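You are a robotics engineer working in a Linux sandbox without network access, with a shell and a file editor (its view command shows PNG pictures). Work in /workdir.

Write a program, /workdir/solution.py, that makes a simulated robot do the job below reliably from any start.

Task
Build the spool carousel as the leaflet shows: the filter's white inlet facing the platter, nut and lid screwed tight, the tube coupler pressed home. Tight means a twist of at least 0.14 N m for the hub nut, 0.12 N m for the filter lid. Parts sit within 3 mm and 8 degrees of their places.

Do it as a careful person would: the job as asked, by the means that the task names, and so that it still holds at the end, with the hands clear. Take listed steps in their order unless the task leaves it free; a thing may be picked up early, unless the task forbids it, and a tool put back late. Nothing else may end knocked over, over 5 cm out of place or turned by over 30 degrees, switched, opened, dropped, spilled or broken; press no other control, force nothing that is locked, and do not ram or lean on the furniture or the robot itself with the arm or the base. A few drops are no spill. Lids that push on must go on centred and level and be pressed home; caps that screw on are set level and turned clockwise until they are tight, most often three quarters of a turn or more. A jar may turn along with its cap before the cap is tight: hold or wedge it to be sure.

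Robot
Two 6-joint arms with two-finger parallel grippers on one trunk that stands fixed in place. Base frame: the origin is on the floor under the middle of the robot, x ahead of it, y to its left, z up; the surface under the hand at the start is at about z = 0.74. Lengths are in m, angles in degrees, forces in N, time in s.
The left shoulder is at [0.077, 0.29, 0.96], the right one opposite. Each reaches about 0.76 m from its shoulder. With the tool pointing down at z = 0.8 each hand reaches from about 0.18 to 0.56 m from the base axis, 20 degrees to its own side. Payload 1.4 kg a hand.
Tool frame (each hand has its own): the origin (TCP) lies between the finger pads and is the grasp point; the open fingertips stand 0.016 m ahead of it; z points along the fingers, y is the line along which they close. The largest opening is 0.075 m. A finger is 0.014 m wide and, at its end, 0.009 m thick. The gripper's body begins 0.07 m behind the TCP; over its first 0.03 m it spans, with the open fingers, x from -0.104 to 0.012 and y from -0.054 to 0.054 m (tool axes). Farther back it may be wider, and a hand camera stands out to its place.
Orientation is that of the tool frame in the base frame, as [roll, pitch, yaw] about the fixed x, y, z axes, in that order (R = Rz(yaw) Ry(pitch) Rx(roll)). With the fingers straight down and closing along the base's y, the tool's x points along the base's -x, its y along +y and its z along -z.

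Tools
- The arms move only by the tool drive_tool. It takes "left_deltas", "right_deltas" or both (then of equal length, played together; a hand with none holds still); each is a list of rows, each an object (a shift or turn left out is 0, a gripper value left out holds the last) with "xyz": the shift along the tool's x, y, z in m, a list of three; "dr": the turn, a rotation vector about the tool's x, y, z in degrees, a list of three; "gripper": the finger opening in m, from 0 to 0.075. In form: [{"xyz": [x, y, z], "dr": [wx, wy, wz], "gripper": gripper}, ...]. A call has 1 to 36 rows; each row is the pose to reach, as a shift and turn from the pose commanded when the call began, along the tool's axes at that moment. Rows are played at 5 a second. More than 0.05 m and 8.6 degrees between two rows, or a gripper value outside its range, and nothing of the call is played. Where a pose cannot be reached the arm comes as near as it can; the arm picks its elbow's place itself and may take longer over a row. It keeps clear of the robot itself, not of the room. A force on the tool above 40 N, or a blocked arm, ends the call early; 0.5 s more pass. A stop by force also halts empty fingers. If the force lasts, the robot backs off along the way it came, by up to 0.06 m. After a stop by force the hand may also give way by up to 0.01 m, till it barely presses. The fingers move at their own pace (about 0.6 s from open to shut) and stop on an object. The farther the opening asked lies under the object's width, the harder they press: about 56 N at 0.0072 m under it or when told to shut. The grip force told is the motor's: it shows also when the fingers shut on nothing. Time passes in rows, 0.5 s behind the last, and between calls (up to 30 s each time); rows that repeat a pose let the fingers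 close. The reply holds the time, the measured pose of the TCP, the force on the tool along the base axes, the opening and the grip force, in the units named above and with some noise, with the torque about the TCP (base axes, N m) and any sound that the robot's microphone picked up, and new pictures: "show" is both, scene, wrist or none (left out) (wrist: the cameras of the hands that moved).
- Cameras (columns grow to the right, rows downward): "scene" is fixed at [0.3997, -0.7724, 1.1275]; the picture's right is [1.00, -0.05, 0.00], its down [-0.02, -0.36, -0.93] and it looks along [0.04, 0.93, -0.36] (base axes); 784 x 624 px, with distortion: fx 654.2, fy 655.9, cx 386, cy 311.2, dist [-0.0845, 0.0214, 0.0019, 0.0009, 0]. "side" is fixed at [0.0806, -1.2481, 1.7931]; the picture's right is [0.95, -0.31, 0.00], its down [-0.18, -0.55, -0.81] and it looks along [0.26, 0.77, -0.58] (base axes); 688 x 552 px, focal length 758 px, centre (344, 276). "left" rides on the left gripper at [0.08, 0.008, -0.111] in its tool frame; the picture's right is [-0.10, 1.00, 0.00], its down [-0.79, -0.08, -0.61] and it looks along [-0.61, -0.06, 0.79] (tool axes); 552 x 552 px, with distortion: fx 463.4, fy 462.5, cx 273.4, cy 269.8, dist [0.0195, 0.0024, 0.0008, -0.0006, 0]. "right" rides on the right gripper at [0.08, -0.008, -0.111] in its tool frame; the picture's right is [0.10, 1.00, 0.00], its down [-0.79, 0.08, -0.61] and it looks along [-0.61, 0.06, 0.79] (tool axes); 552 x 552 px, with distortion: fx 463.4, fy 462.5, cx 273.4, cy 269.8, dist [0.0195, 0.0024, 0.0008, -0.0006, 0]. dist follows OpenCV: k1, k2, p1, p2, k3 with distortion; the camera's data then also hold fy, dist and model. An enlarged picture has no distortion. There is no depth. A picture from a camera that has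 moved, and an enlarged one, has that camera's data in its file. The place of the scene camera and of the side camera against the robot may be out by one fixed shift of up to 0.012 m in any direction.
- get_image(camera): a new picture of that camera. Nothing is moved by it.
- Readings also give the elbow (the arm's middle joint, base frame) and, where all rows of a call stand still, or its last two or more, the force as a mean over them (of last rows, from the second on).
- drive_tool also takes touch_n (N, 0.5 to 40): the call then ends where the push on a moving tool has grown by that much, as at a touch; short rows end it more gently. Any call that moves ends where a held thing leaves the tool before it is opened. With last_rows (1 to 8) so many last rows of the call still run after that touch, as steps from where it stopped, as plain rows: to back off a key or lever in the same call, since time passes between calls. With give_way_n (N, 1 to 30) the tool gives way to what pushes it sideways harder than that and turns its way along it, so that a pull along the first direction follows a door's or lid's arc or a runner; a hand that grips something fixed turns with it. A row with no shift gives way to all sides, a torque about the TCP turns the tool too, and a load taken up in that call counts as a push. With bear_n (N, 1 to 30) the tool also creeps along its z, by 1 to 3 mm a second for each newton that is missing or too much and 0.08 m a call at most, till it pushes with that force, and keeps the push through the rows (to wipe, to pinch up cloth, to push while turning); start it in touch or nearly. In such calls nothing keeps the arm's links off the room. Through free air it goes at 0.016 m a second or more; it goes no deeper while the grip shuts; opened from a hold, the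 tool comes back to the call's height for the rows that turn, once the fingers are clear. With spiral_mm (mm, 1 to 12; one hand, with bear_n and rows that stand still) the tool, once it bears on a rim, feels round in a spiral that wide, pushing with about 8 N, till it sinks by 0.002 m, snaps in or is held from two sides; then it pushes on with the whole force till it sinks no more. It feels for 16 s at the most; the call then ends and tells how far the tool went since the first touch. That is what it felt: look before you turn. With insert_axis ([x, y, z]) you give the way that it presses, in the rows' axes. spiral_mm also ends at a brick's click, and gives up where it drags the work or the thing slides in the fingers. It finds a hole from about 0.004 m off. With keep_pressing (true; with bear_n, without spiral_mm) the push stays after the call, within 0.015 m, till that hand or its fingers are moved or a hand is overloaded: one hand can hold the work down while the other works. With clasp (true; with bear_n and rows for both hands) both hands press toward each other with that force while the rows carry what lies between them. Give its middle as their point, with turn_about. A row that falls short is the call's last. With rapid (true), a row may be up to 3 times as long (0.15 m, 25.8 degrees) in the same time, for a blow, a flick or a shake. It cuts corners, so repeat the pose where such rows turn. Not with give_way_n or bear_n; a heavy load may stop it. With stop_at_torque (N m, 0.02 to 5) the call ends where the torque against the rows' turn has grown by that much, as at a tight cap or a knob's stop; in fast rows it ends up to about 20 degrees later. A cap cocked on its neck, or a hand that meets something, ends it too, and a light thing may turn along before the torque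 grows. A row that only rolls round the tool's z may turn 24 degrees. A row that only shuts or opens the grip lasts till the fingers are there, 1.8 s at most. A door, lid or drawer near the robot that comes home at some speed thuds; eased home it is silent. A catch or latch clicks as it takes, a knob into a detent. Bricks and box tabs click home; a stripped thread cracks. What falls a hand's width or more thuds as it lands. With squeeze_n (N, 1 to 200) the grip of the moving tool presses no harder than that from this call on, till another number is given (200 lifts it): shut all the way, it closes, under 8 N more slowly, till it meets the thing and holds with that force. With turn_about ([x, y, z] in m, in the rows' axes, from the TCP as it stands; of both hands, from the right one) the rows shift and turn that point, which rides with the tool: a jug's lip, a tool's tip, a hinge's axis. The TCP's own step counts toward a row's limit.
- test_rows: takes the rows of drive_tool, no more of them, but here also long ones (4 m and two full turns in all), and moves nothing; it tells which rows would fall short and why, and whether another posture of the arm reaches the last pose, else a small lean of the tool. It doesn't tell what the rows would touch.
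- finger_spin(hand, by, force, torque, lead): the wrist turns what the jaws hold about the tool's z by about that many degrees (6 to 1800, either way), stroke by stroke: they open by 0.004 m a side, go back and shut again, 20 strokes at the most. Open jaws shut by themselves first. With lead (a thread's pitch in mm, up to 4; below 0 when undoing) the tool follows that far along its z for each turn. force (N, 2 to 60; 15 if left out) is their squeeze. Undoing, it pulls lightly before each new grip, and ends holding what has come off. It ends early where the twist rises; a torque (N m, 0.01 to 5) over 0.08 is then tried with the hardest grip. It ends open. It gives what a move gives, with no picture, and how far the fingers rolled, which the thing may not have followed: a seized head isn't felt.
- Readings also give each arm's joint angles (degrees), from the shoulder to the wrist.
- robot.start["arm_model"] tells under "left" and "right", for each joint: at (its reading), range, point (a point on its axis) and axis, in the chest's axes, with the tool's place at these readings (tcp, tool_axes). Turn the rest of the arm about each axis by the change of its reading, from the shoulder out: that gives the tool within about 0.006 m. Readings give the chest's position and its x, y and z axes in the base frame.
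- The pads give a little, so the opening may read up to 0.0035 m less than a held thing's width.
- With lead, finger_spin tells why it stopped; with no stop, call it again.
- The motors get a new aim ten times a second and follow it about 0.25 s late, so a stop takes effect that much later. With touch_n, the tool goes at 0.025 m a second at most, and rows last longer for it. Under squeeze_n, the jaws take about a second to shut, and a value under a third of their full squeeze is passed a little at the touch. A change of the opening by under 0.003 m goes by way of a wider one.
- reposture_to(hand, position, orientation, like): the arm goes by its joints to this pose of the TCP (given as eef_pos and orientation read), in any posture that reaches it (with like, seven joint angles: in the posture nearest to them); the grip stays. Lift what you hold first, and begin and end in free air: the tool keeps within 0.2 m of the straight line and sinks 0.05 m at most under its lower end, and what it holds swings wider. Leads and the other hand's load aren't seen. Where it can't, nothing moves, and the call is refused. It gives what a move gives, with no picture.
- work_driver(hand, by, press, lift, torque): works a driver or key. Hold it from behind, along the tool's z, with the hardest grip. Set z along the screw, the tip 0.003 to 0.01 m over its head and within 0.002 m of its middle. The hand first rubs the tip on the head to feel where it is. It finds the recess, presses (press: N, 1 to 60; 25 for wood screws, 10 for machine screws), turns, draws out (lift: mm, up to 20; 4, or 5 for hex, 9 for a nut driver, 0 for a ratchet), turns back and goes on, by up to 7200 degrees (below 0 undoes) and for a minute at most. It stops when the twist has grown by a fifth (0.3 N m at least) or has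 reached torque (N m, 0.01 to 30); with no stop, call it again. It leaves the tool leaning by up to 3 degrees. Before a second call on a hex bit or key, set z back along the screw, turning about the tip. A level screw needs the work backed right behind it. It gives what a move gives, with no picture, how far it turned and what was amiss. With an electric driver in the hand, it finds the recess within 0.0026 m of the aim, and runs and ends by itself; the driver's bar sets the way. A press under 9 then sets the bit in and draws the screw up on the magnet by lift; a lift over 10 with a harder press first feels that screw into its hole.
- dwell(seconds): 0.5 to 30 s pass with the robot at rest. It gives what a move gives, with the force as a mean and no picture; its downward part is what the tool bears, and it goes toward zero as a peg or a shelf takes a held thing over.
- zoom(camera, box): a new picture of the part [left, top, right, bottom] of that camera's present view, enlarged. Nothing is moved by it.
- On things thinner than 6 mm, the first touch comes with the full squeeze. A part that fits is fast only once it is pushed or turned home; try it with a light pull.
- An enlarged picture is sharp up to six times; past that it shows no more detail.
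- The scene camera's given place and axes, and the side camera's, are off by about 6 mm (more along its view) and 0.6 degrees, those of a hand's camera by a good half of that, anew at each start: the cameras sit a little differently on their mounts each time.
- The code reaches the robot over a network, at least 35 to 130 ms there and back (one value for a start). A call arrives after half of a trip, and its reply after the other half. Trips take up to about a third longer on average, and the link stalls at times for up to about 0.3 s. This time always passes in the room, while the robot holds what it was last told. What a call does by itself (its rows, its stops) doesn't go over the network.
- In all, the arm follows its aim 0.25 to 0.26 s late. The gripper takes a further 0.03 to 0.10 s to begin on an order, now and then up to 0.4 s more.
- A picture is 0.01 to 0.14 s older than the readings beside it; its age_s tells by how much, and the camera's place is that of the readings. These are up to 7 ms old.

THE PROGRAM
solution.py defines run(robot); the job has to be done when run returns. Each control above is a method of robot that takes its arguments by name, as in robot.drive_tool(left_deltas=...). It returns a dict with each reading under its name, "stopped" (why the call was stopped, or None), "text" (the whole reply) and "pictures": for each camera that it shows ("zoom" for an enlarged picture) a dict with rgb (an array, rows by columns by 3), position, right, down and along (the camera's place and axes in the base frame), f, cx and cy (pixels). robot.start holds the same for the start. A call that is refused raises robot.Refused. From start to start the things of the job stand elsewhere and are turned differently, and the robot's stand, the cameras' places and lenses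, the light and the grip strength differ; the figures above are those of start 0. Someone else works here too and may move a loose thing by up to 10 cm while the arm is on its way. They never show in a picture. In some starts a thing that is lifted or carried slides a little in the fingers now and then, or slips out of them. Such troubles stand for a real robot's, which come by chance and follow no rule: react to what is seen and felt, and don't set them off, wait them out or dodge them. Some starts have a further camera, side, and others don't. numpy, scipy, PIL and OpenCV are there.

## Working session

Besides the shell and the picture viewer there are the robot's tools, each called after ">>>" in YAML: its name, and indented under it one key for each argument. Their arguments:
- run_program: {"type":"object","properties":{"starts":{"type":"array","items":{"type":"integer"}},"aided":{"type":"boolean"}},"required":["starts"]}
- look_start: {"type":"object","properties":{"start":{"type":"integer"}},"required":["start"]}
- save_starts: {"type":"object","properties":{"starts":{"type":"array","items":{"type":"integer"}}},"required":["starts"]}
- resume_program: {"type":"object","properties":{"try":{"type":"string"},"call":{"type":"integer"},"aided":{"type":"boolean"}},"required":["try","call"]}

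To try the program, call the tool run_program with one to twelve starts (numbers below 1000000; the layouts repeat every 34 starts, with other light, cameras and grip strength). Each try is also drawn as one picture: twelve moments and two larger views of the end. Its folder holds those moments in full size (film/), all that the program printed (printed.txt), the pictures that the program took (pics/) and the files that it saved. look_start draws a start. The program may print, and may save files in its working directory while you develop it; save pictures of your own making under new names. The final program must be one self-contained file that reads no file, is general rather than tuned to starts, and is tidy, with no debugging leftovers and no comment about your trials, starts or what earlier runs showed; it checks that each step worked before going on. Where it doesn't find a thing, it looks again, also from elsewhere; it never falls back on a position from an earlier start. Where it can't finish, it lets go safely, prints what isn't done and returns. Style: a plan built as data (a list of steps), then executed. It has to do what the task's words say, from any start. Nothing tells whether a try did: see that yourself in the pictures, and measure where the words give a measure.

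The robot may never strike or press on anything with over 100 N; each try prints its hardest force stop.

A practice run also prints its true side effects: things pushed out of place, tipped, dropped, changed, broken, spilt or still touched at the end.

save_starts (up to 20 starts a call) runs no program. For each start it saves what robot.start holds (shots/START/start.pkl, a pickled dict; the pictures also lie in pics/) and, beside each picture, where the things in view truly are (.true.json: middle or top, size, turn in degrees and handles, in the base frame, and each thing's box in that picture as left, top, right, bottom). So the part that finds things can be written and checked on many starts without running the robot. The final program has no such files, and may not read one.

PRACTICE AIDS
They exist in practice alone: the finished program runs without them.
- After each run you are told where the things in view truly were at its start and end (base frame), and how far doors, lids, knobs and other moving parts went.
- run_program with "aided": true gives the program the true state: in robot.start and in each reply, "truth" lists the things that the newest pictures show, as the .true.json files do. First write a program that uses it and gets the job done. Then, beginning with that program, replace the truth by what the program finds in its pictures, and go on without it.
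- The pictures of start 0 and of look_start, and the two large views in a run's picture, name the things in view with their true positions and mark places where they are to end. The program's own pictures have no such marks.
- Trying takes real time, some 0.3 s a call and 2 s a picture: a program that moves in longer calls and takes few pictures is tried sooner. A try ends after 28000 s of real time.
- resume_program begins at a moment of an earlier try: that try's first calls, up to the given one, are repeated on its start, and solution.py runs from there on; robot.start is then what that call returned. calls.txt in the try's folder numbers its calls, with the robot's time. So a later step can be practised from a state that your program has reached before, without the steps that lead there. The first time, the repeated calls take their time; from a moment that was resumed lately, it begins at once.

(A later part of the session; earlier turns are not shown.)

```bash
cd /workdir; cat src/c_parts.py src/d_vision.py
```

```text
# ---------------------------------------------------------------------------------------------
# The kit. Each part has its origin in the middle of its underside; the base has it under the axle.
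# ---------------------------------------------------------------------------------------------

def at(x=0.0, y=0.0, z=0.0, turn=0.0):
    """A pose given in mm and degrees."""
    return pose(rot(UP * turn * DEG), np.array([x, y, z]) * MM)


def make_base():
    wall = [(x, side * x, z) for x, z in ((6.2, 6), (10.2, 6), (10.2, 26), (7.2, 26), (6.2, 25)) for side in (-1, 1)]
    return Shape([plate('dark', (-71.9, 139.9), (-71.9, 71.9), (1.8, 6), 0.8), tube('steel', 36, 48, 6, 6.05),
                  Turned('steel', [(0, 6), (3.87, 6), (3.87, 65.6), (2.9, 67), (0, 67)])]
                 + [Convex('orange', wall, at(120, turn=a)) for a in range(0, 360, 90)], 2 * np.pi)


def make_cage():
    solids = [tube('yellow', 4.4, 12, 0, 17.2)]
    for turn in range(0, 360, 60):
        pocket = at(turn=turn) @ at(42)
        solids += [tube('yellow', 9.95, 13.5, 0, 6.1, pocket), block('yellow', (11, 29.5), (-3, 3), (0, 4.5), at(turn=turn)),
                   block('yellow', (12.5, 29.5), (-3, 3), (0, 4.5), pocket @ at(turn=120))]
    return Shape(solids, 60 * DEG)


def make_housing():
    cup = [(0, 14.6), (15.4, 14.6), (16, 15.2), (16, 32.2), (13.45, 32.2), (13.45, 37.8), (10.55, 37.8), (10.55, 18), (0, 18)]
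    inlet = [(0, 15.5), (4, 15.5), (4, 21.2), (4.9, 24.2), (0, 24.2)]
    return Shape([prism('orange', 4, [(10.2, 0), (10.2, 14.6)]), Turned('orange', cup),
                  Turned('pale', inlet, pose(rot([0, -np.pi / 2, 0]), UP * 24.3 * MM))], 2 * np.pi)


def make_tray():
    pin = [(0, 6), (6.5, 6), (6.5, 16), (3.5, 16), (3.5, 21), (0, 21)]
    return Shape([block('pale', (-140, 140), (-50, 50), (2, 6)), block('pale', (-10, 10), (-10, 10), (6, 18), at(0, 27.5)),
                  tube('pale', 3.2, 6.8, 6, 15, at(55, 27.5))]
                 + [Turned('pale', pin, at(x, 27.5)) for x in (-115, -60)]
                 + [tube('pale', 6.5, 9.5, 6, 9, at(x, -27.3)) for x in range(-115, 116, 46)], 2 * np.pi)


def make_leaflet():
    """The leaning sheet, known by the teal disc in its lower corner."""
    sheet = pose(rot([0, -61.7 * DEG, 0]), np.array([-21.7, 0, 3.4]) * MM)
    return Shape([block('pale', (0, 297), (-85, 334), (-3, 0), sheet), block('dark', (11, 79.7), (-65.3, 34.9), (0, 0.05), sheet),
                  tube('teal', 12, 29.5, 0.05, 0.1, sheet @ at(45.8))], 2 * np.pi)


SHAPES = {
    'base': make_base(), 'cage': make_cage(), 'housing': make_housing(), 'tray': make_tray(), 'leaflet': make_leaflet(),
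    'ball': Shape([Ball('steel', 9.5)]),
    'platter': Shape([disc('teal', 4.6, 65, 4, 0.8), tube('dark', 52, 60, 4, 4.3),
                      Turned('teal', [(4.6, 4), (17, 4), (17, 25.3), (16.3, 26), (11.4, 26), (11.4, 19), (4.6, 19)])]),
    'adapter': Shape([Turned('pale', [(17.45, 0), (25.75, 0), (25.75, 11.7), (21.65, 21.8), (17.45, 21.8)])]),
    'bearing': Shape([disc('steel', 4.05, 11, 7, 0.55), tube('red', 6, 9.42, 7, 7.03)]),
    'washer': Shape([disc('yellow', 4.6, 9.95, 2, 0.45)]),
    'nut': Shape([disc('green', 4.4, 14.2, 12, 0.3, lobes=(10, 1.75))], 36 * DEG),
    'post': Shape([prism('blue', 4, [(5, 0), (6.03, 1), (6.03, 79), (5, 80)])], 90 * DEG),
    'felt': Shape([disc('pink', 0, 10, 19.2, 0.95)]),
    'lid': Shape([disc('dark', 3.2, 17.6, 12.7, 0.45, lobes=(18, 0.88))], 20 * DEG),
    'coupler': Shape([Turned('yellow', [(0, 0), (2, 0), (2.95, 1.2), (2.95, 6), (0, 6)]), prism('yellow', 6, [(6, 6), (6, 17)]),
                      tube('blue', 0, 5.03, 17, 20), tube('pale', 0, 2, 20, 46)], 60 * DEG),
}
TRAY_SEATS = {'bearing': at(-115, 27.5, 16), 'washer': at(-60, 27.5, 16), 'post': at(0, 27.5, 6)}


def lying(radius, roll=0.0):
    """The pose of a part that has fallen on its side."""
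    return at(z=radius) @ pose(rot([0, np.pi / 2, 0])) @ at(turn=roll)


@dataclass(frozen=True)
class Spot:
    """How a grey part shows from above: a disc, at some height, that is brighter (sign 1) or darker than a ring."""
    height: float
    disc: float
    ring: float
    sign: int
    least: float


@dataclass(frozen=True)
class Kind:
    """How to find and hold a part.

    cue: the colour or the Spot that gives it away; rests: the poses in which it may lie;
    width, tips and slack: where the fingers take it, as its width, their ends' height and how much higher these may be, in mm;
    sides: the yaws, in degrees, from which the hand may take it.
    """
    cue: object
    rests: tuple = (at(),)
    width: float = 0.0
    tips: float = 0.0
    slack: float = 4.0
    sides: tuple = tuple(range(0, 360, 10))

    @property
    def opening(self):
        """How far the fingers are open, in m, as they come down on it."""
        return (self.width + 11) * MM


KINDS = {
    'leaflet': Kind('teal'),
    'platter': Kind('teal', width=34, tips=10),
    'cage': Kind('yellow', width=24, tips=8),
    'post': Kind('blue', (at(z=6), lying(6)), width=12, tips=58, sides=(0, 90, 180, 270)),
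    'bearing': Kind('red', (at(z=16), at()), width=22, tips=2.5, slack=2),
    'washer': Kind('yellow', (at(z=16), at()), width=20, tips=-4, slack=3),
    'tray': Kind('pale'),
    'housing': Kind('orange', (at(), lying(16, 90), lying(16, 0), lying(16, -90)), width=32, tips=16,
                    sides=tuple(yaw % 360 for side in (0, 180) for yaw in range(side - 40, side + 41, 10))),
    'nut': Kind('green', width=27.5, tips=3),
    'felt': Kind('pink', (at(), lying(10)), width=20, tips=10),
    'coupler': Kind('blue', (at(), lying(6)), width=12, tips=9.5, sides=tuple(range(30, 360, 60))),
    'adapter': Kind(Spot(22, 13, 19.5, -1, 10), width=51.5, tips=3),
    'lid': Kind(Spot(8, 14, 27, -1, 20), width=35, tips=3),
    'ball': Kind(Spot(13, 2.5, 8, 1, 12), width=19, tips=4.5, slack=3),
}


# ---------------------------------------------------------------------------------------------
# Pictures
# ---------------------------------------------------------------------------------------------

GREY = 170
HUES = {'red': (350, 372), 'orange': (12, 33), 'yellow': (33, 62), 'green': (85, 145),
        'teal': (150, 190), 'blue': (198, 238), 'pink': (315, 350)}


def hidden(points, eye, models):
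    """Which points are hidden from an eye by any of some (shape, pose) pairs."""
    hit = np.zeros(len(points), bool)
    for shape, T in models:
        if not hit.all():
            hit[~hit] = shape.blocks((points[~hit] - T[:3, 3]) @ T[:3, :3], (eye - T[:3, 3]) @ T[:3, :3])
    return hit


class View:
    """A picture, its lens, the camera's pose, and the (shape, pose) pairs that hide things in it."""

    def __init__(self, picture, place=None, blockers=(), white=(1, 1, 1)):
        self.rgb, self.blockers = np.asarray(picture['rgb']), list(blockers)
        self.focus = np.array([picture['f'], picture.get('fy', picture['f'])], float)
        self.centre = np.array([picture['cx'], picture['cy']], float)
        self.matrix = np.r_[np.c_[np.diag(self.focus), self.centre], [UP]]
        self.lens = np.array(picture.get('dist', np.zeros(5)), float)
        u, _, v = np.linalg.svd(np.array([picture['right'], picture['down'], picture['along']]).T)
        self.told = pose(u @ v, picture['position'])
        self.place = self.told if place is None else place
        self.image = 22 * np.sqrt(cv2.GaussianBlur((self.rgb / np.array(white)).astype(np.float32), (0, 0), 0.6))
        self.size = np.array(self.rgb.shape[1::-1])
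        self.enlarged, self.masks, self.fields = not self.lens.any(), {}, {}
        self.allowed = np.ones(self.rgb.shape[:2], np.float32)

    @property
    def balanced(self):
        return np.square(self.image / 22)

    @property
    def eye(self):
        return self.place[:3, 3]

    def project(self, points):
        local = (points - self.eye) @ self.place[:3, :3]
        x, y = (local[..., k] / np.maximum(local[..., 2], 1e-3) for k in (0, 1))
        k1, k2, p1, p2, k3 = self.lens
        r2 = np.minimum(x * x + y * y, 2.0)
        gain = 1 + r2 * (k1 + r2 * (k2 + r2 * k3))
        bent = [x * gain + 2 * p1 * x * y + p2 * (r2 + 2 * x * x), y * gain + p1 * (r2 + 2 * y * y) + 2 * p2 * x * y]
        return np.stack(bent, -1) * self.focus + self.centre

    def ray(self, pixel):
        x, y = cv2.undistortPoints(np.array([[pixel]], float), self.matrix, self.lens)[0, 0]
        return self.place[:3, :3] @ [x, y, 1]

    def on_level(self, pixel, height):
        ray = self.ray(pixel)
        return self.eye + ray * (height - self.eye[2]) / min(ray[2], -1e-3)

    def pixel_size(self, point):
        return max((point - self.eye) @ self.place[:3, 2], 0.01) / self.focus[0]

    def shows(self, points, others=(), border=3):
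        """Which points lie in the picture and are not hidden."""
        pixels = self.project(points)
        seen = ((pixels > border) & (pixels < self.size - 1 - border)).all(1)
        seen[seen] = ~hidden(points[seen], self.eye, self.blockers + list(others))
        return seen

    def mask(self, colour):
        """The pixels of a colour; 'dark' and 'pale' are the greys below and above the table's."""
        if not self.masks:
            hue, saturation, value = cv2.split(cv2.cvtColor(self.balanced, cv2.COLOR_RGB2HSV))
            grey = (saturation < 0.36) | (value < 30)
            level = max(np.percentile(value[grey], 75), 0.7 * GREY) if grey.any() else GREY
            coloured = (saturation > 0.3) & (value > 30)
            self.masks = {name: ((hue - low) % 360 < high - low) & coloured for name, (low, high) in HUES.items()}
            self.masks.update(dark=(grey & (value < 0.62 * level)), pale=grey & (value > 0.4 * level), steel=grey,
                              table=grey & (value > 0.62 * level), vivid=(saturation > 0.5) & (value > 70), black=value < 45)
        return self.masks[colour]

    def confine(self, shape):
        """From now on only those edges count that lie beside one of a shape's colours, or in deep shadow."""
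        own, black, vivid = (cv2.dilate(np.any([self.mask(c) for c in colours], 0).astype(np.float32), np.ones((7, 7)))
                             for colours in ([solid.colour for solid in shape.solids], ['black'], ['vivid']))
        self.allowed, self.fields = np.maximum(own, black - vivid), {}

    def share(self, colour, points, others=()):
        """The share of those points that the picture shows which have some colour."""
        u, v = self.project(points[self.shows(points, others)]).round().astype(int).T
        return self.mask(colour)[v, u].sum() / (len(u) + 1)

    def sample(self, image, pixels):
        pixels = pixels.astype(np.float32)
        return cv2.remap(image, pixels[..., 0], pixels[..., 1], cv2.INTER_LINEAR, borderMode=cv2.BORDER_REPLICATE)

    def slopes(self, shrink):
        """The direction of the edge at each pixel of the shrunken picture, as a vector with twice its angle."""
        if shrink not in self.fields:
            blur, faint = (0.6, 8) if self.enlarged else (0.8, 25)
            small, allowed = (cv2.resize(image, None, fx=1 / shrink, fy=1 / shrink, interpolation=cv2.INTER_AREA)
                              for image in (self.image, self.allowed))
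            dx, dy = (cv2.Sobel(cv2.GaussianBlur(small, (0, 0), blur), -1, *d) / 8 for d in ((1, 0), (0, 1)))
            turned = np.stack([(dx * dx - dy * dy).mean(2), (2 * dx * dy).mean(2)])
            self.fields[shrink] = np.pad(allowed * turned / (np.hypot(*turned) + faint), ((0, 0), (40, 42), (40, 42)))
        return self.fields[shrink]

    def steps(self, pixels, normals, reach):
        """Offsets and strengths of the three sharpest steps along each normal."""
        along = np.arange(-reach - 1, reach + 1.01, 0.5)
        line = pixels[:, None] + normals[:, None] * along[:, None]
        aside = normals[:, None, ::-1] * [1.5, -1.5]
        profile = sum(self.sample(self.image, line + k * aside) for k in (-1, 0, 1)) / 3
        slope = np.linalg.norm(profile[:, 2:] - profile[:, :-2], axis=2) / 3 ** 0.5
        before, here, after = slope[:, :-2], slope[:, 1:-1], slope[:, 2:]
        peaks = np.where((here > before) & (here >= after), here, 0) * self.sample(self.allowed, line[:, 2:-2])
        offsets = along[2:-2] + 0.25 * (before - after) / np.minimum(before - 2 * here + after, -1e-6)
        best = np.argsort(-peaks, 1)[:, :3]
        return np.take_along_axis(offsets, best, 1), np.take_along_axis(peaks, best, 1)


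def outline(view, shape, T, others=()):
    """The visible edges of a shape, in its own frame."""
    points, tangents, weights = shape.edges(apply(inv(T), view.eye))
    seen = view.shows(apply(T, points), others)
    return points[seen], tangents[seen], weights[seen]


def edge_pixels(view, T, points, tangents):
    pixels = view.project(apply(T, points))
    return pixels, unit(view.project(apply(T, points + 1e-4 * tangents)) - pixels)[:, ::-1] * [1, -1]


def colour_share(view, shape, T, others=()):
    """The share of a shape's visible surface that has the right colour in the picture."""
    dots, colours = shape.skin(apply(inv(T), view.eye))
    dots = apply(T, dots)
    seen = view.shows(dots, others)
    (u, v), colours = view.project(dots[seen]).round().astype(int).T, colours[seen]
    return sum(view.mask(c)[v, u][colours == c].sum() for c in set(colours)) / (len(u) + 1)


def slides(view, shape, T, reach, others=(), count=1):
    """Slides a shape level by up to `reach`. Gives the (pose, score) of the places where its edges fit best."""
    points, tangents, weights = outline(view, shape, T, others)
    if len(points) < 12:
        return [(T, 0.0)]
    middle = apply(T, shape.middle)
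    size = view.pixel_size(middle)
    cell = max(reach / 25, 0.3 * MM) if view.enlarged else max(reach / 14, 0.5 * MM)
    shrink = int(max(1, round(min(cell, shape.radius / 8) / size)))
    span = int(np.clip(reach / size / shrink, 2, 40))
    slopes = view.slopes(shrink)
    every = 1 + len(points) // 200
    pixels, normals = edge_pixels(view, T, points[::every], tangents[::every])
    cells = ((pixels + 0.5) / shrink).astype(int) + 40 - span
    windows = np.lib.stride_tricks.sliding_window_view(slopes, (2 * span + 1,) * 2, (1, 2))[:, cells[:, 1], cells[:, 0]]
    doubled = np.stack([normals[:, 0] ** 2 - normals[:, 1] ** 2, 2 * normals.prod(1)]) * weights[::every]
    scores = np.einsum('cn,cnij->ij', doubled, windows) / (weights[::every].sum() + 6)
    peaks, found = np.argwhere(scores == cv2.dilate(scores, np.ones((3, 3), np.uint8))), []
    for row, column in peaks[np.argsort(-scores[tuple(peaks.T)])[:count]]:
        ray = view.ray(view.project(middle) + (np.array([column, row]) - span) * shrink)
        level = ray[2] < -0.3 * np.linalg.norm(ray)
        depth = (middle[2] - view.eye[2]) / ray[2] if level else size * view.focus[0]
        found.append((shifted(T, view.eye + ray * depth - middle), scores[row, column]))
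    return found


def slide(view, shape, T, reach, others=()):
    return slides(view, shape, T, reach, others)[0]


@dataclass
class Fit:
    """A pose found in pictures, with the information behind it and the share of its edges that were found."""
    pose: np.ndarray
    info: np.ndarray
    share: float
    seen: float


def fit_edges(views, shape, T, spread, start=2 * MM, others=(), prior=None):
    """Fits a shape's edges to pictures. `spread` is how far the pose may lie from `prior` (T if left out)."""
    prior = T if prior is None else prior
    stiffness = np.diag(1.0 / np.square(spread)) if np.ndim(spread) == 1 else np.linalg.inv(spread)
    for turn, scale in enumerate((1, 0.7, 0.5, 0.35, 0.2, 0.1, 0.05, 0, 0)):
        if turn % 3 == 0:
            outlines = [outline(view, shape, T, others) for view in views]
        info, pull, found, seen = np.zeros((6, 6)), np.zeros(6), 0.0, 0.0
        for view, (points, tangents, weights) in zip(views, outlines):
            if len(points) < 6:
                continue
            size = view.pixel_size(apply(T, shape.middle))
            width = max(start * scale / size, 0.9, 0.2 * MM / size)
            pixels, normals = edge_pixels(view, T, points, tangents)
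            offsets, strengths = view.steps(pixels, normals, np.ceil(2 * width))
            merit = np.where(strengths > 2, np.minimum(strengths, 15), 0) * np.exp(-0.5 * (offsets / width) ** 2)
            best = np.arange(len(points)), merit.argmax(1)
            miss, trust = offsets[best], np.clip((strengths[best] - 2) / 5, 0, 1)
            world = apply(T, points)
            local = apply(inv(view.place), world)
            across = np.c_[normals, -(normals * local[:, :2]).sum(1) / local[:, 2]] * view.focus[0] / local[:, 2:]
            across = across @ view.place[:3, :3].T
            J = np.c_[across, np.cross(world - T[:3, 3], across)]
            weight = weights * trust / (1 + (miss / (0.45 * width)) ** 2) ** 2 * min(1, 50 / weights.sum())
            weight = weight / (0.35 * width) ** 2
            info += J.T @ (J * weight[:, None])
            pull += J.T @ (weight * miss)
            found += (weights * trust * (abs(miss) < 0.8 * width)).sum()
            seen += weights.sum()
        T = nudged(T, np.linalg.solve(info + stiffness, pull + stiffness @ difference(prior, T)))
    return Fit(T, info, found / (seen + 1e-9), seen)


def best_fit(view, shape, tried, spread, others=(), prior=None):
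    """Fits a shape from the most promising of some (pose, score) pairs, and then from the best at other places."""
    fits, starts = [], []
    for T, _ in sorted(tried, key=lambda pair: -pair[1]):
        if len(starts) < 3 or min(np.linalg.norm(T[:3, 3] - start[:3, 3]) for start in starts) > 2 * MM:
            starts.append(T)
            fits.append(fit_edges([view], shape, T, spread, 1.5 * MM, others, prior))
        if fits[-1].share > 0.88 or len(fits) == 9:
            break
    return max(fits, key=lambda fit: fit.share)


def best_turn(view, shape, T, spread, others):
    """Fits a nearly round shape anew, turned every way about its axis; only a few of its edges tell which is right."""
    tried = [slide(view, shape, T @ spin(turn * DEG), 0, others) for turn in range(0, 360, 3)]
    return best_fit(view, shape, tried, spread, others)
```

```bash
cd /workdir; cat src/e_arm.py src/h_room.py
```

```text
# ---------------------------------------------------------------------------------------------
# The hand and the arm
# ---------------------------------------------------------------------------------------------

WIDE_OPEN = 0.075
FINGERTIPS = np.array([[0.006, 0, 0.016], [-0.006, 0, 0.016]])
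SHELF = Shape([block('dark', (-100, 161), (-445, 445), (810, 863))])


class Hand:
    """The gripper at some opening: the outline of its fingers, and what it hides from its camera."""

    OUTLINES = ([(6.04, 2.62, 16), (6.12, 7.34, -11.05), (6.33, 20.92, -44)],
                [(5.5, 0, 16), (-4.86, 0, 16), (-17.55, 0.05, 2.18), (-47.5, 2.08, -31)])
    PIECES = ([(x, y, z) for xs, ys, z in (((-5.5, 6.5), (-0.5, 3.6), 17), ((-31, 6.7), (-0.5, 8.2), -11))
               for x in xs for y in ys],
              [(x, y, z) for xs, ys, z in (((-31, 6.7), (-0.5, 8.2), -10), ((-100, 7), (2, 31), -62))
               for x in xs for y in ys])
    BODY = block('dark', (-110, 13), (-80, 80), (-120, -56))
    middle = np.zeros(3)

    def __init__(self, opening):
        self.half = opening / 2 / MM
        fingers = [Convex('dark', finger) for piece in self.PIECES for finger in self.pair(piece)]
        self.blocks = Shape([self.BODY] + fingers).blocks

    def pair(self, points):
        return [(np.array(points) + [0, self.half, 0]) * [1, side, 1] for side in (-1, 1)]

    def edges(self, eye):
        lines = [(a * MM, b * MM) for o in self.OUTLINES for line in self.pair(o) for a, b in zip(line, line[1:])]
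        points = np.vstack([a + np.outer(np.linspace(0.15, 0.85, 12), b - a) for a, b in lines])
        return points, np.repeat([unit(b - a) for a, b in lines], 12, 0), np.ones(len(points))


class Friction:
    """Learns how far each joint trails its command: a bias and a dead band, both growing with the load."""

    SCATTER = np.diag([(0.5 * MM) ** 2] * 3 + [(0.17 * DEG) ** 2] * 3)
    DRIFT = np.diag(np.r_[[0.003, 0.01, 0.01, 0.005, 0.003, 0.003], np.zeros(18)] * DEG) ** 2

    def __init__(self):
        self.values = DEG * np.ravel([[0, 0, -0.1, 0.03, 0, 0], [0] * 6, [0.26, 0.3, 0.3, 0.36, 0.38, 0.33], [0, 0.05, 0.06, 0.1, 0.1, 0]])
        self.doubt = np.diag(DEG * np.ravel([[0.03, 0.15, 0.2, 0.1, 0.03, 0.03], [0, 0.02, 0.02, 0.15, 0.15, 0],
                                             [0.07] * 6, [0, 0.015, 0.02, 0.05, 0.05, 0]])) ** 2

    @staticmethod
    def terms(way, load):
        return np.hstack([np.diag(term) for term in (np.ones(6), load, way, way * abs(load))])

    def lead(self, way, load):
        """What must be added to the commands of joints that go `way` (1 or -1) or are to stand (0)."""
        return self.terms(way, load) @ self.values

    def learn(self, way, load, trail, jacobian):
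        moved, terms, spread = way != 0, self.terms(way, load), np.linalg.pinv(jacobian)
        noise = (spread @ self.SCATTER @ spread.T + np.eye(6) * (0.07 * DEG) ** 2)[np.ix_(moved, moved)]
        terms, miss = terms[moved], (trail - terms @ self.values)[moved]
        doubt = self.doubt + self.DRIFT
        surprise = miss @ np.linalg.solve(terms @ doubt @ terms.T + noise, miss)
        gain = doubt @ terms.T @ np.linalg.inv(terms @ doubt @ terms.T + noise * max(surprise / 12, 1))
        self.values, self.doubt = self.values + gain @ miss, doubt - gain @ terms @ doubt


class Arm:
    """One arm. The poses it takes and gives are true ones; its calibration relates them to the motors'."""

    STIFFNESS = np.array([80.0, 80.0, 80.0, 10.0, 10.0, 10.0])
    NEGLIGIBLE = np.array([0.05, 0.03, 0.03, 0.06, 0.12, 0.3]) * DEG
    # Rows: joint offsets, flex per N m of weight, play, the shoulder's step and the hand's step.
    UNITS = np.array([[DEG] * 6] * 3 + [[MM] * 3 + [DEG] * 3] * 2)
    USUAL = UNITS * [[0] * 6, [0, 0.04, 0.06, 0.45, 0.35, 0], [0.13, 0, 0, 0.02, 0.05, 0.05], [0] * 6, [0] * 6]
    SPREAD = UNITS * [[2.5] * 6, [0.001, 0.04, 0.06, 0.15, 0.15, 0.001], [0.05, 0.02, 0.03, 0.02, 0.03, 0.03],
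                      [5, 5, 5, 1, 1, 0.001], [1, 1, 1.5, 0.15, 0.15, 0.1]]

    def __init__(self, robot, name, side):
        self.robot, self.name, self.chain = robot, name, Chain(side)
        self.mount, self.white = np.eye(4), np.ones(3)
        self.friction, self.slack = Friction(), np.zeros(6)
        self.q = None
        self.take(robot.start)
        self.adjust(self.USUAL)
        self.aim = self.chain.forward(self.q)
        self.lens = View(robot.start['pictures'][name])
        self.told_camera = inv(self.aim) @ self.lens.told

    # Readings and calibration

    def take(self, reply):
        self.reply = reply
        turn = Rotation.from_euler('xyz', self.reading('orientation'), degrees=True).as_matrix()
        q = self.chain.inverse(pose(turn, self.reading('eef_pos')))
        if np.isnan(q).any():
            q = self.reading('joint angles')[[0, 1, 3, 4, 5, 6]] * DEG
        if self.q is not None:
            self.slack = np.clip(self.slack + (q - self.q) / (0.15 * DEG), -1, 1)
        self.q = q
        self.width = float(self.reading('grip_width'))

    def reading(self, name):
        return np.array(self.reply[f'{self.name}_{name}'], float)

    def adjust(self, errors):
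        self.errors = errors
        self.offsets, self.flex, self.play = errors[:3]
        self.true = Chain(self.chain.side, *errors[3:])
        self.goal = self.pose

    def deviation(self, q, slack):
        return self.offsets + self.flex * self.chain.gravity(q) - self.play * slack

    @property
    def pose(self):
        return self.true.forward(self.q + self.deviation(self.q, self.slack))

    @property
    def camera(self):
        """The camera's pose in the tool's frame."""
        return self.mount @ self.told_camera

    def motors(self, T):
        """The motor angles that put the tool at a true pose, with the play in the middle."""
        q = self.true.inverse(T)
        if np.isnan(q).any():
            raise Trouble(f'the {self.name} arm cannot reach that far')
        return q - self.deviation(q - self.offsets, 0)

    def room(self, T):
        q = self.true.inverse(T)
        return np.minimum(Chain.room(q), Chain.room(q - self.offsets))

    # Pictures

    def view(self, picture, q, slack, opening):
        tool = self.true.forward(q + self.deviation(q, slack))
        view = View(picture, blockers=[(Hand(opening), tool), (SHELF, np.eye(4))], white=self.white)
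        view.place = tool @ self.mount @ inv(self.chain.forward(q)) @ view.told
        view.tool, view.source = tool, (picture, q, slack, opening)
        return view

    def look(self):
        """A fresh picture from the hand's camera."""
        reply = self.reply
        if self.name not in reply.get('pictures', {}):
            reply = self.robot.get_image(camera=self.name)
        self.reply = dict(self.reply, pictures={})
        return self.view(reply['pictures'][self.name], self.q, self.slack, self.width)

    def zoom(self, point, radius):
        """An enlarged picture of what lies within `radius` of a point."""
        self.lens.place = self.pose @ self.camera
        size = self.lens.size
        half = int(np.clip(radius / self.lens.pixel_size(point), size.min() / 8, size.min() / 2 - 1))
        u, v = np.clip(self.lens.project(point), half, size - half).astype(int).tolist()
        reply = self.robot.zoom(camera=self.name, box=[u - half, v - half, u + half, v + half])
        return self.view(reply['pictures']['zoom'], self.q, self.slack, self.width)

    # Motion

    def drive(self, qs, grip=None, show=False, grip_row=0, **options):
        """Commands motor angles, one set a row. Long steps are divided, and rows are rounded as the robot rounds them."""
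        aims, last = [], self.aim
        for q in qs:
            step = difference(self.chain.forward(q), last)
            count = int(max(np.linalg.norm(step[:3]) / 0.048, np.linalg.norm(step[3:]) / (8.3 * DEG))) + 1
            aims += [nudged(last, step * (k + 1) / count) for k in range(count)]
            last = aims[-1]
        for first in range(0, len(aims), 36):
            batch = aims[first:first + 36]
            deltas = [inv(self.aim) @ aim for aim in batch]
            rows = [{'xyz': d[:3, 3].round(4).tolist(), 'dr': (rotvec(d) / DEG).round(2).tolist()} for d in deltas]
            if grip is not None:
                rows[-grip_row]['gripper'] = float(np.clip(grip, 0, WIDE_OPEN))
            if show and first + 36 >= len(aims):
                options['show'] = 'wrist'
            self.take(self.robot.drive_tool(**{self.name + '_deltas': rows}, **options))
            self.aim = self.aim @ pose(rot(np.multiply(rows[-1]['dr'], DEG)), rows[-1]['xyz'])
            why = self.reply['stopped'] or next((v for k, v in self.reply.items() if 'out of reach' in k), None)
            if why:
                self.anchor()
                raise Trouble(f'the {self.name} arm was stopped: {why}')

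    @property
    def command(self):
        return self.chain.inverse(self.aim)

    def anchor(self):
        """Sets the commanded pose outright, to where the arm is."""
        T = self.chain.forward(self.q)
        angles = Rotation.from_matrix(T[:3, :3]).as_euler('xyz', degrees=True)
        with suppress(self.robot.Refused):
            self.take(self.robot.reposture_to(hand=self.name, position=T[:3, 3].tolist(), orientation=angles.tolist()))
        self.aim, self.goal = T, self.pose

    def pushing(self, q, wrench):
        """What must be added to the motors' commands for the tool to exert a wrench."""
        return self.chain.jacobian(q, self.chain.forward(q)[:3, 3]).T @ wrench / self.STIFFNESS

    def follow(self, path, hold=0, grip=None, show=False, free=True, wrench=None, **options):
        """Moves through true poses, one a row. In free air it learns how far each joint trails."""
        way, travel, edge, rows = np.zeros(6), np.zeros(6), self.q - self.play * self.slack, []
        for T in path:
            q = self.motors(T)
            change = np.where(abs(q - edge) > self.NEGLIGIBLE, q - edge, 0)
            travel = np.where(change * travel < 0, 0, travel) + change
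            way, edge = np.sign(travel), edge + change
            rest = np.where(way == 0, self.q, edge + self.play * way)
            rows.append(rest + self.friction.lead(way, self.chain.gravity(q)) + (0 if wrench is None else self.pushing(q, wrench)))
        self.goal = path[-1]
        self.drive(rows + rows[-1:] * hold, grip, show, **options)
        if free and hold:
            way, jacobian = way * (abs(travel) > 0.35 * DEG), self.chain.jacobian(q, self.aim[:3, 3])
            self.friction.learn(way, self.chain.gravity(q), rows[-1] - self.q, jacobian)

    def glide(self, T, step=0.03, **options):
        """Moves straight to a pose, at most `step` a row, easing in and out."""
        self.follow(straight(self.goal, T, step), **options)

    def error(self, T, point=(0, 0, 0)):
        """How far a point that rides with the tool is from where it would be with the tool at T."""
        return apply(self.pose, point) - apply(T, point)

    def descend(self, T, tolerance, point):
        """Comes down on a pose; if it misses, it draws back a little and comes down again."""
        self.glide(T, 0.01, hold=1, free=False)
        back, bias = 0.003 * UP - 0.005 * T[:3, 2], np.zeros(3)
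        for _ in range(4):
            if np.linalg.norm(self.error(T, point) * [1, 1, 0.5]) > tolerance:
                self.follow([shifted(T, back * t - bias) for t in (1, 1, 0.4, 0)], hold=1, free=False)
                bias = np.clip(bias + 0.5 * self.error(T, point), -2 * MM, 2 * MM)

    def grip(self, opening, **options):
        """Eases the joints, so that the tool stays where it is, and then moves the fingers."""
        self.follow([self.pose], hold=1, grip=opening, free=False, grip_row=1, **options)


def eased(length):
    """Fractions of a way that is `length` rows long at full speed."""
    count = int(np.ceil(length * 1.3 + 0.5 * (length > 0.6))) or 1
    t = np.arange(1, count + 1) / count
    return 0.4 * t + 0.6 * t * t * (3 - 2 * t)


def straight(start, end, step):
    change = difference(end, start)
    length = max(np.linalg.norm(change[:3]) / step, np.linalg.norm(change[3:]) / (8 * DEG))
    return [nudged(start, change * t) for t in eased(length)]


# ---------------------------------------------------------------------------------------------
# Keeping clear of things
# ---------------------------------------------------------------------------------------------

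def hull(opening):
    """Spheres (x, y, z, radius) that cover the hand and its camera, in the tool's frame."""
    half = opening / 2 / MM
    finger = [(x, y, z, 1) for x in (-6, 0, 6) for y in (1, 8) for z in (15, 7)]
    finger += [(x, 4.5, z, 5) for z, far in ((4, -14), (-4, -21), (-12, -28)) for x in np.arange(2, far, -7.0)]
    finger += [(x, y, z, 8) for z, far, ys in ((-24, -38, (7,)), (-36, -52, (8, 12)), (-48, -74, (8, 17)), (-58, -96, (8, 23)))
               for x in np.arange(0, far, -12.0) for y in ys]
    spheres = [(x, side * (half + y), z, r) for x, y, z, r in finger for side in (-1, 1)]
    spheres += [(x, y, -76, 15) for x in np.linspace(-92, 0, 5) for y in np.linspace(-42, 42, 5)]
    spheres += [(-48, 0, z, 42) for z in (-115, -160, -205, -245)] + [(x, 0, -130, 14) for x in (10, 30, 50)]
    return np.array(spheres + [(88, 0, -125, 28)]) * MM


def footprints(shape, T):
    """Upright, rounded boxes (x, y, angle, half length, half width, rounding, top) around a shape's solids."""
    boxes = []
    for solid in shape.solids:
        frame = T @ solid.frame
        corners = apply(frame, solid.corners())
        if isinstance(solid, Turned) and abs(frame[2, 2]) > 0.97:
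            boxes.append((*corners[:, :2].mean(0), 0, 0, 0, solid.radius, corners[:, 2].max()))
        else:
            centre, size, angle = cv2.minAreaRect(corners[:, :2].astype(np.float32))
            boxes.append((*centre, angle * DEG, size[0] / 2, size[1] / 2, 0, corners[:, 2].max()))
    return boxes


class Room:
    """What stands on and around the table: boxes that reach down to it, the leaning leaflet and the wall."""

    def __init__(self, boxes=(), leaflet=None, wall=0.42):
        self.boxes, self.leaflet, self.wall = np.array(list(boxes) + footprints(SHELF, np.eye(4))), leaflet, wall

    def distance(self, points):
        """How far points are from the nearest obstacle; distances over 0.1 may come out too large."""
        x, y, z = np.moveaxis(points, -1, 0)
        gaps = self.wall - y
        if self.leaflet is not None:
            sheet = SHAPES['leaflet'].solids[0]
            up, along, ahead = np.moveaxis(apply(inv(self.leaflet @ sheet.frame), points), -1, 0)
            low, high = sheet.points.min(0), sheet.points.max(0)
            gaps = np.minimum(gaps, np.maximum.reduce([ahead, up - high[0], along - high[1], low[1] - along]))
        low, high = np.array([x.min(), y.min(), z.min()]) - 0.1, np.array([x.max(), y.max()]) + 0.1
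        for cx, cy, angle, length, width, rounding, top in self.boxes.astype(points.dtype):
            reach = np.hypot(length, width) + rounding
            if top > low[2] and low[0] - reach < cx < high[0] + reach and low[1] - reach < cy < high[1] + reach:
                c, s = np.cos(angle), np.sin(angle)
                u, v = abs(c * (x - cx) + s * (y - cy)) - length, abs(c * (y - cy) - s * (x - cx)) - width
                aside = np.hypot(np.maximum(u, 0), np.maximum(v, 0)) + np.minimum(np.maximum(u, v), 0) - rounding
                above = z - top
                gap = np.hypot(np.maximum(aside, 0), np.maximum(above, 0)) + np.minimum(np.maximum(aside, above), 0)
                gaps = np.minimum(gaps, gap)
        return gaps

    def gaps(self, poses, spheres):
        """The distance from any obstacle of spheres that ride with each of some poses. Small ones may graze the table."""
        poses = np.asarray(poses, np.float32).reshape(-1, 4, 4)
        points = spheres[:, :3].astype(np.float32) @ poses[:, :3, :3].transpose(0, 2, 1) + poses[:, None, :3, 3]
        table = points[..., 2] - TABLE + np.where(spheres[:, 3] > 6 * MM, 0, 6 * MM)
        return np.minimum(self.distance(points), table) - spheres[:, 3]

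    def clearance(self, poses, spheres):
        return self.gaps(poses, spheres).min(1)


def bearing_of(arm, point):
    """The direction in which a point lies from an arm's shoulder."""
    return bearing(point - arm.chain.shoulder)


def above(arm, T, height):
    """A pose raised by `height` and, where the arm is too short for that, drawn in towards it."""
    inward = -polar(1.0, bearing_of(arm, T[:3, 3]), 0.0)
    poses = np.array([shifted(T, UP * height + inward * d) for d in np.arange(0, 0.1, 0.001)])
    room = arm.room(poses)
    good = room > min(2 * DEG, arm.room(T))
    return poses[good.argmax() if good.any() else room.argmax()]


def sweep(arm, start, end, step):
    """Poses along the straight line between two postures in joint space."""
    a, b = arm.true.inverse(start), arm.true.inverse(end)
    poses = [arm.true.forward(a + (b - a) * t) for t in np.linspace(0, 1, 7)]
    moves = np.array([difference(p, q) for p, q in zip(poses[1:], poses)])
    rows = 6 * max(np.linalg.norm(moves[:, :3], axis=1).max() / step, np.linalg.norm(moves[:, 3:], axis=1).max() / (8.8 * DEG))
    return [arm.true.forward(a + (b - a) * t) for t in eased(rows)]


def route(arm, end, room, spheres, step=0.045):
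    """A way to a pose: up as far as needed, across, and down."""
    start, best = arm.goal, None
    wanted = min(0.022, room.clearance([start, end], spheres).min() + 0.015)
    for level in min(start[2, 3], end[2, 3]) + np.arange(0, 0.26, 0.02):
        up, down = (max(level - T[2, 3], 0) for T in (start, end))
        ends = np.array([above(arm, start, up), above(arm, end, down)])
        if arm.room(ends).min() < 0:
            continue
        across = sweep(arm, *ends, 0.015)
        gap = room.clearance(across, spheres).min()
        if best is None or gap > best[0] + MM:
            best = gap, up, down, ends
        if gap >= wanted:
            break
    if best is None or best[0] < 2 * MM:
        raise Trouble(f'no clear way for the {arm.name} arm')
    _, up, down, ends = best
    rise = [above(arm, start, up * t) for t in eased(up / 0.035)] if up else []
    sink = [above(arm, end, down * (1 - t)) for t in eased(down / 0.03)] if down else []
    return rise + sweep(arm, *ends, step) + sink


def viewpoints(arm, point, room, distances):
    """Tool poses from which the camera sees a point well clear of the fingers."""
    poses = [tool_pose((0, 0, 0), bearing_of(arm, point) + turn * DEG, pitch * DEG)
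             for turn, pitch in product(range(-90, 91, 15), range(-25, 45, 5))]
    sight = unit(np.array([0, -0.19, 1]))
    poses = np.array([shifted(T, point - apply(T @ arm.camera, sight * d)) for T in poses for d in distances])
    poses = poses[arm.room(poses) > 4 * DEG]
    if len(poses):
        behind_shelf = SHELF.solids[0].blocks((poses @ arm.camera)[:, :3, 3], point - [0.02, 0, 0])
        poses = poses[(room.clearance(poses, hull(WIDE_OPEN)) > 0.02) & ~behind_shelf]
    return poses
```

```bash
cd /workdir; cat dev/an34.py dev/an32.py dev/harness.py dev/sum.sh; cat dev/build.py; sed -n 1,140p src/b_solids.py | grep -n "^def \|^class " 
```

```text
"""held part: refit from the reconstructed expected pose"""
from lib import *
import lib
kind=sys.argv[1]
OUT=[]
lib.log=lambda *a:OUT.append(' '.join(map(str,a)))
for run in sys.argv[2:]:
  L=open(f'/workdir/runs/{run}/log.txt').read().split('\n');k=0
  for e,v in shots(run,'^held '+kind):
    k+=1
    if k>int(os.environ.get('K',1)): break
    ls=[l for l in L if l.startswith(f"[{e['n']}]") and ('held' in l or 'slid' in l)]
    l=[l for l in ls if l.split()[2]==e['text'].split()[2]][-1]
    d=np.array([float(x) for x in re.findall(r'-?\d+\.\d',l[l.index('('):])])*np.repeat([MM,DEG],3)
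    ac=unit(v.tool[:3,1]*[1,1,0]);axes=np.kron(np.eye(2),np.c_[np.cross(ac,UP),ac,UP]);exp=nudged(e['T'],-axes@d)
    nxt=[x for x in L[L.index(l):L.index(l)+16] if 'sunk' in x][:2]
    h=Handler.__new__(Handler);part=Thing(kind,exp);h.things=[part]+[Thing(next(k for k,s in SHAPES.items() if s is a),b) for a,b in e['others']]
    class A: pose=v.tool
    h.load=Load(A,part,inv(v.tool)@exp,inv(v.tool)@exp,0);OUT.clear()
    try: h.sight_load(v)
    except Trouble as t: OUT.append(str(t))
    print(run[1:3],run[9:],'was',e['text'].split()[2],l[l.index('('):],'| z err',[re.findall(r'-?\d+\.\d*',x.split(']')[1])[2] for x in nxt if 'to 0' in x],'|',' '.join(o.strip() for o in OUT))
from lib import *
import lib,types
lib.log=lambda *a:None
I=[];last=None
for run in sys.argv[2:]:
  for e,v in shots(run,'^'+sys.argv[1]):
    if e['n']==last: continue
    last=e['n'];h=Handler.__new__(Handler);part=Thing(e['kind'],e['T']);out=''
    h.things=[part]+[Thing(next(k for k,s in SHAPES.items() if s is a),b) for a,b in e['others']]
    w=unit((part.middle-v.eye)*[1,1,0])
    for d in(-6,0,6):
        part.pose=shifted(e['T'],w*d*MM);f=h.measure(None,part,reach=.01,view=v)
        out+=' | %.2f %s'%(f.share,step_text(f.pose,e['T'])[:16]) if f else ' | none'
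    print(run[4:],e['n'],e['text'],out)
"""development-only wrapper: records every call so that a run can be replayed offline"""
import pickle,time,os,json,glob,cv2,numpy as np
class Rec:
    def __init__(s,robot):
        s._r=robot;s.start=robot.start;s.Refused=robot.Refused;s.n=0;s.f=open('rec.pkl','wb');s.k=0;s.real=0;s._dump(('start',{},robot.start))
    def _dump(s,e):
        r=e[2]
        if isinstance(r,dict):
            r=dict(r);r['pictures']={k:dict(p,rgb=cv2.imencode('.png',np.asarray(p['rgb']),[cv2.IMWRITE_PNG_COMPRESSION,1])[1]) for k,p in r.get('pictures',{}).items()}
        if s.f.tell()>30e6: s.k+=1;s.f=open(f'rec{s.k}.pkl','wb')
        pickle.dump((e[0],e[1],r),s.f);s.f.flush()
    def __getattr__(s,name):
        if name.startswith('_'): raise AttributeError(name)
        def call(**kw):
            t=time.time()
            try: r=getattr(s._r,name)(**kw)
            except s.Refused as e: s._dump((name,kw,str(e)));raise
            s.real+=time.time()-t;s.n+=1;s._dump((name,kw,r));return r
        return call
def read(run,pics=True):
    F=sorted(glob.glob(f'/workdir/runs/{run}/rec*.pkl'));f=open(F.pop(0),'rb')
    while True:
        try: e=pickle.load(f)
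        except EOFError:
            if not F: return
            f=open(F.pop(0),'rb');continue
        if isinstance(e[2],dict) and pics:
            for p in e[2]['pictures'].values(): p['rgb']=cv2.imdecode(p['rgb'],1)
        yield e
class End(BaseException): pass
class Replay:
    class Refused(Exception): pass
    def __init__(s,run,upto=10**9,skip=0):
        s.it=read(run);s.start=next(s.it)[2];s.n=0;s.upto=upto;s.real=0
        for _ in range(skip): e=next(s.it);s.n+=1
    def __getattr__(s,name):
        if name.startswith('_'): raise AttributeError(name)
        def call(**kw):
            e=next(s.it,None)
            while e is not None and e[1].get('camera')=='scene': s.n+=1;e=next(s.it,None)
            if e is None or s.n>=s.upto: raise End('end')
            if e[0]!=name: raise End(f'diverged at {s.n+1}: {name} vs {e[0]}')
            if isinstance(e[2],str): raise s.Refused(e[2])
            s.n+=1;return e[2]
        return call
#!/bin/bash
# sum.sh RUN : troubles, misses and detours of each try
for d in runs/$1_start*; do echo "== $d $(tail -1 $d/log.txt | cut -c1-40)"; awk '/STEP/{s=$3} /TROUBLE|MISS|VIA|CRASH|base found|Error| slid /{if($0!~/ slid /||0)print "  "s": "substr($0,1,130)}' $d/log.txt | head -${2:-14}; done
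"""build.py [tail.py] : development build with a tail;  build.py final : the clean single file"""
import glob,sys,re
src=''.join(open(f).read() for f in sorted(glob.glob('/workdir/src/[a-y]_*.py')))
if sys.argv[1]=='final':
    out=''.join(l for l in src.splitlines(True) if '#DEV' not in l)
else:
    out=src+"\nimport sys,pickle,time\nsys.path.insert(0,'/workdir/dev')\nfrom harness import *\nnp.set_printoptions(precision=2,suppress=True,linewidth=190)\n"+open('/workdir/dev/tail.py').read()+open('/workdir/dev/'+sys.argv[1]).read()
open('/workdir/solution.py','w').write(out)
8:def seen_edges(points, tangents, normals_a, normals_b, eye):
17:def polar(radius, angle, height):
21:class Turned:
90:class Ball(Turned):
105:class Convex:
```

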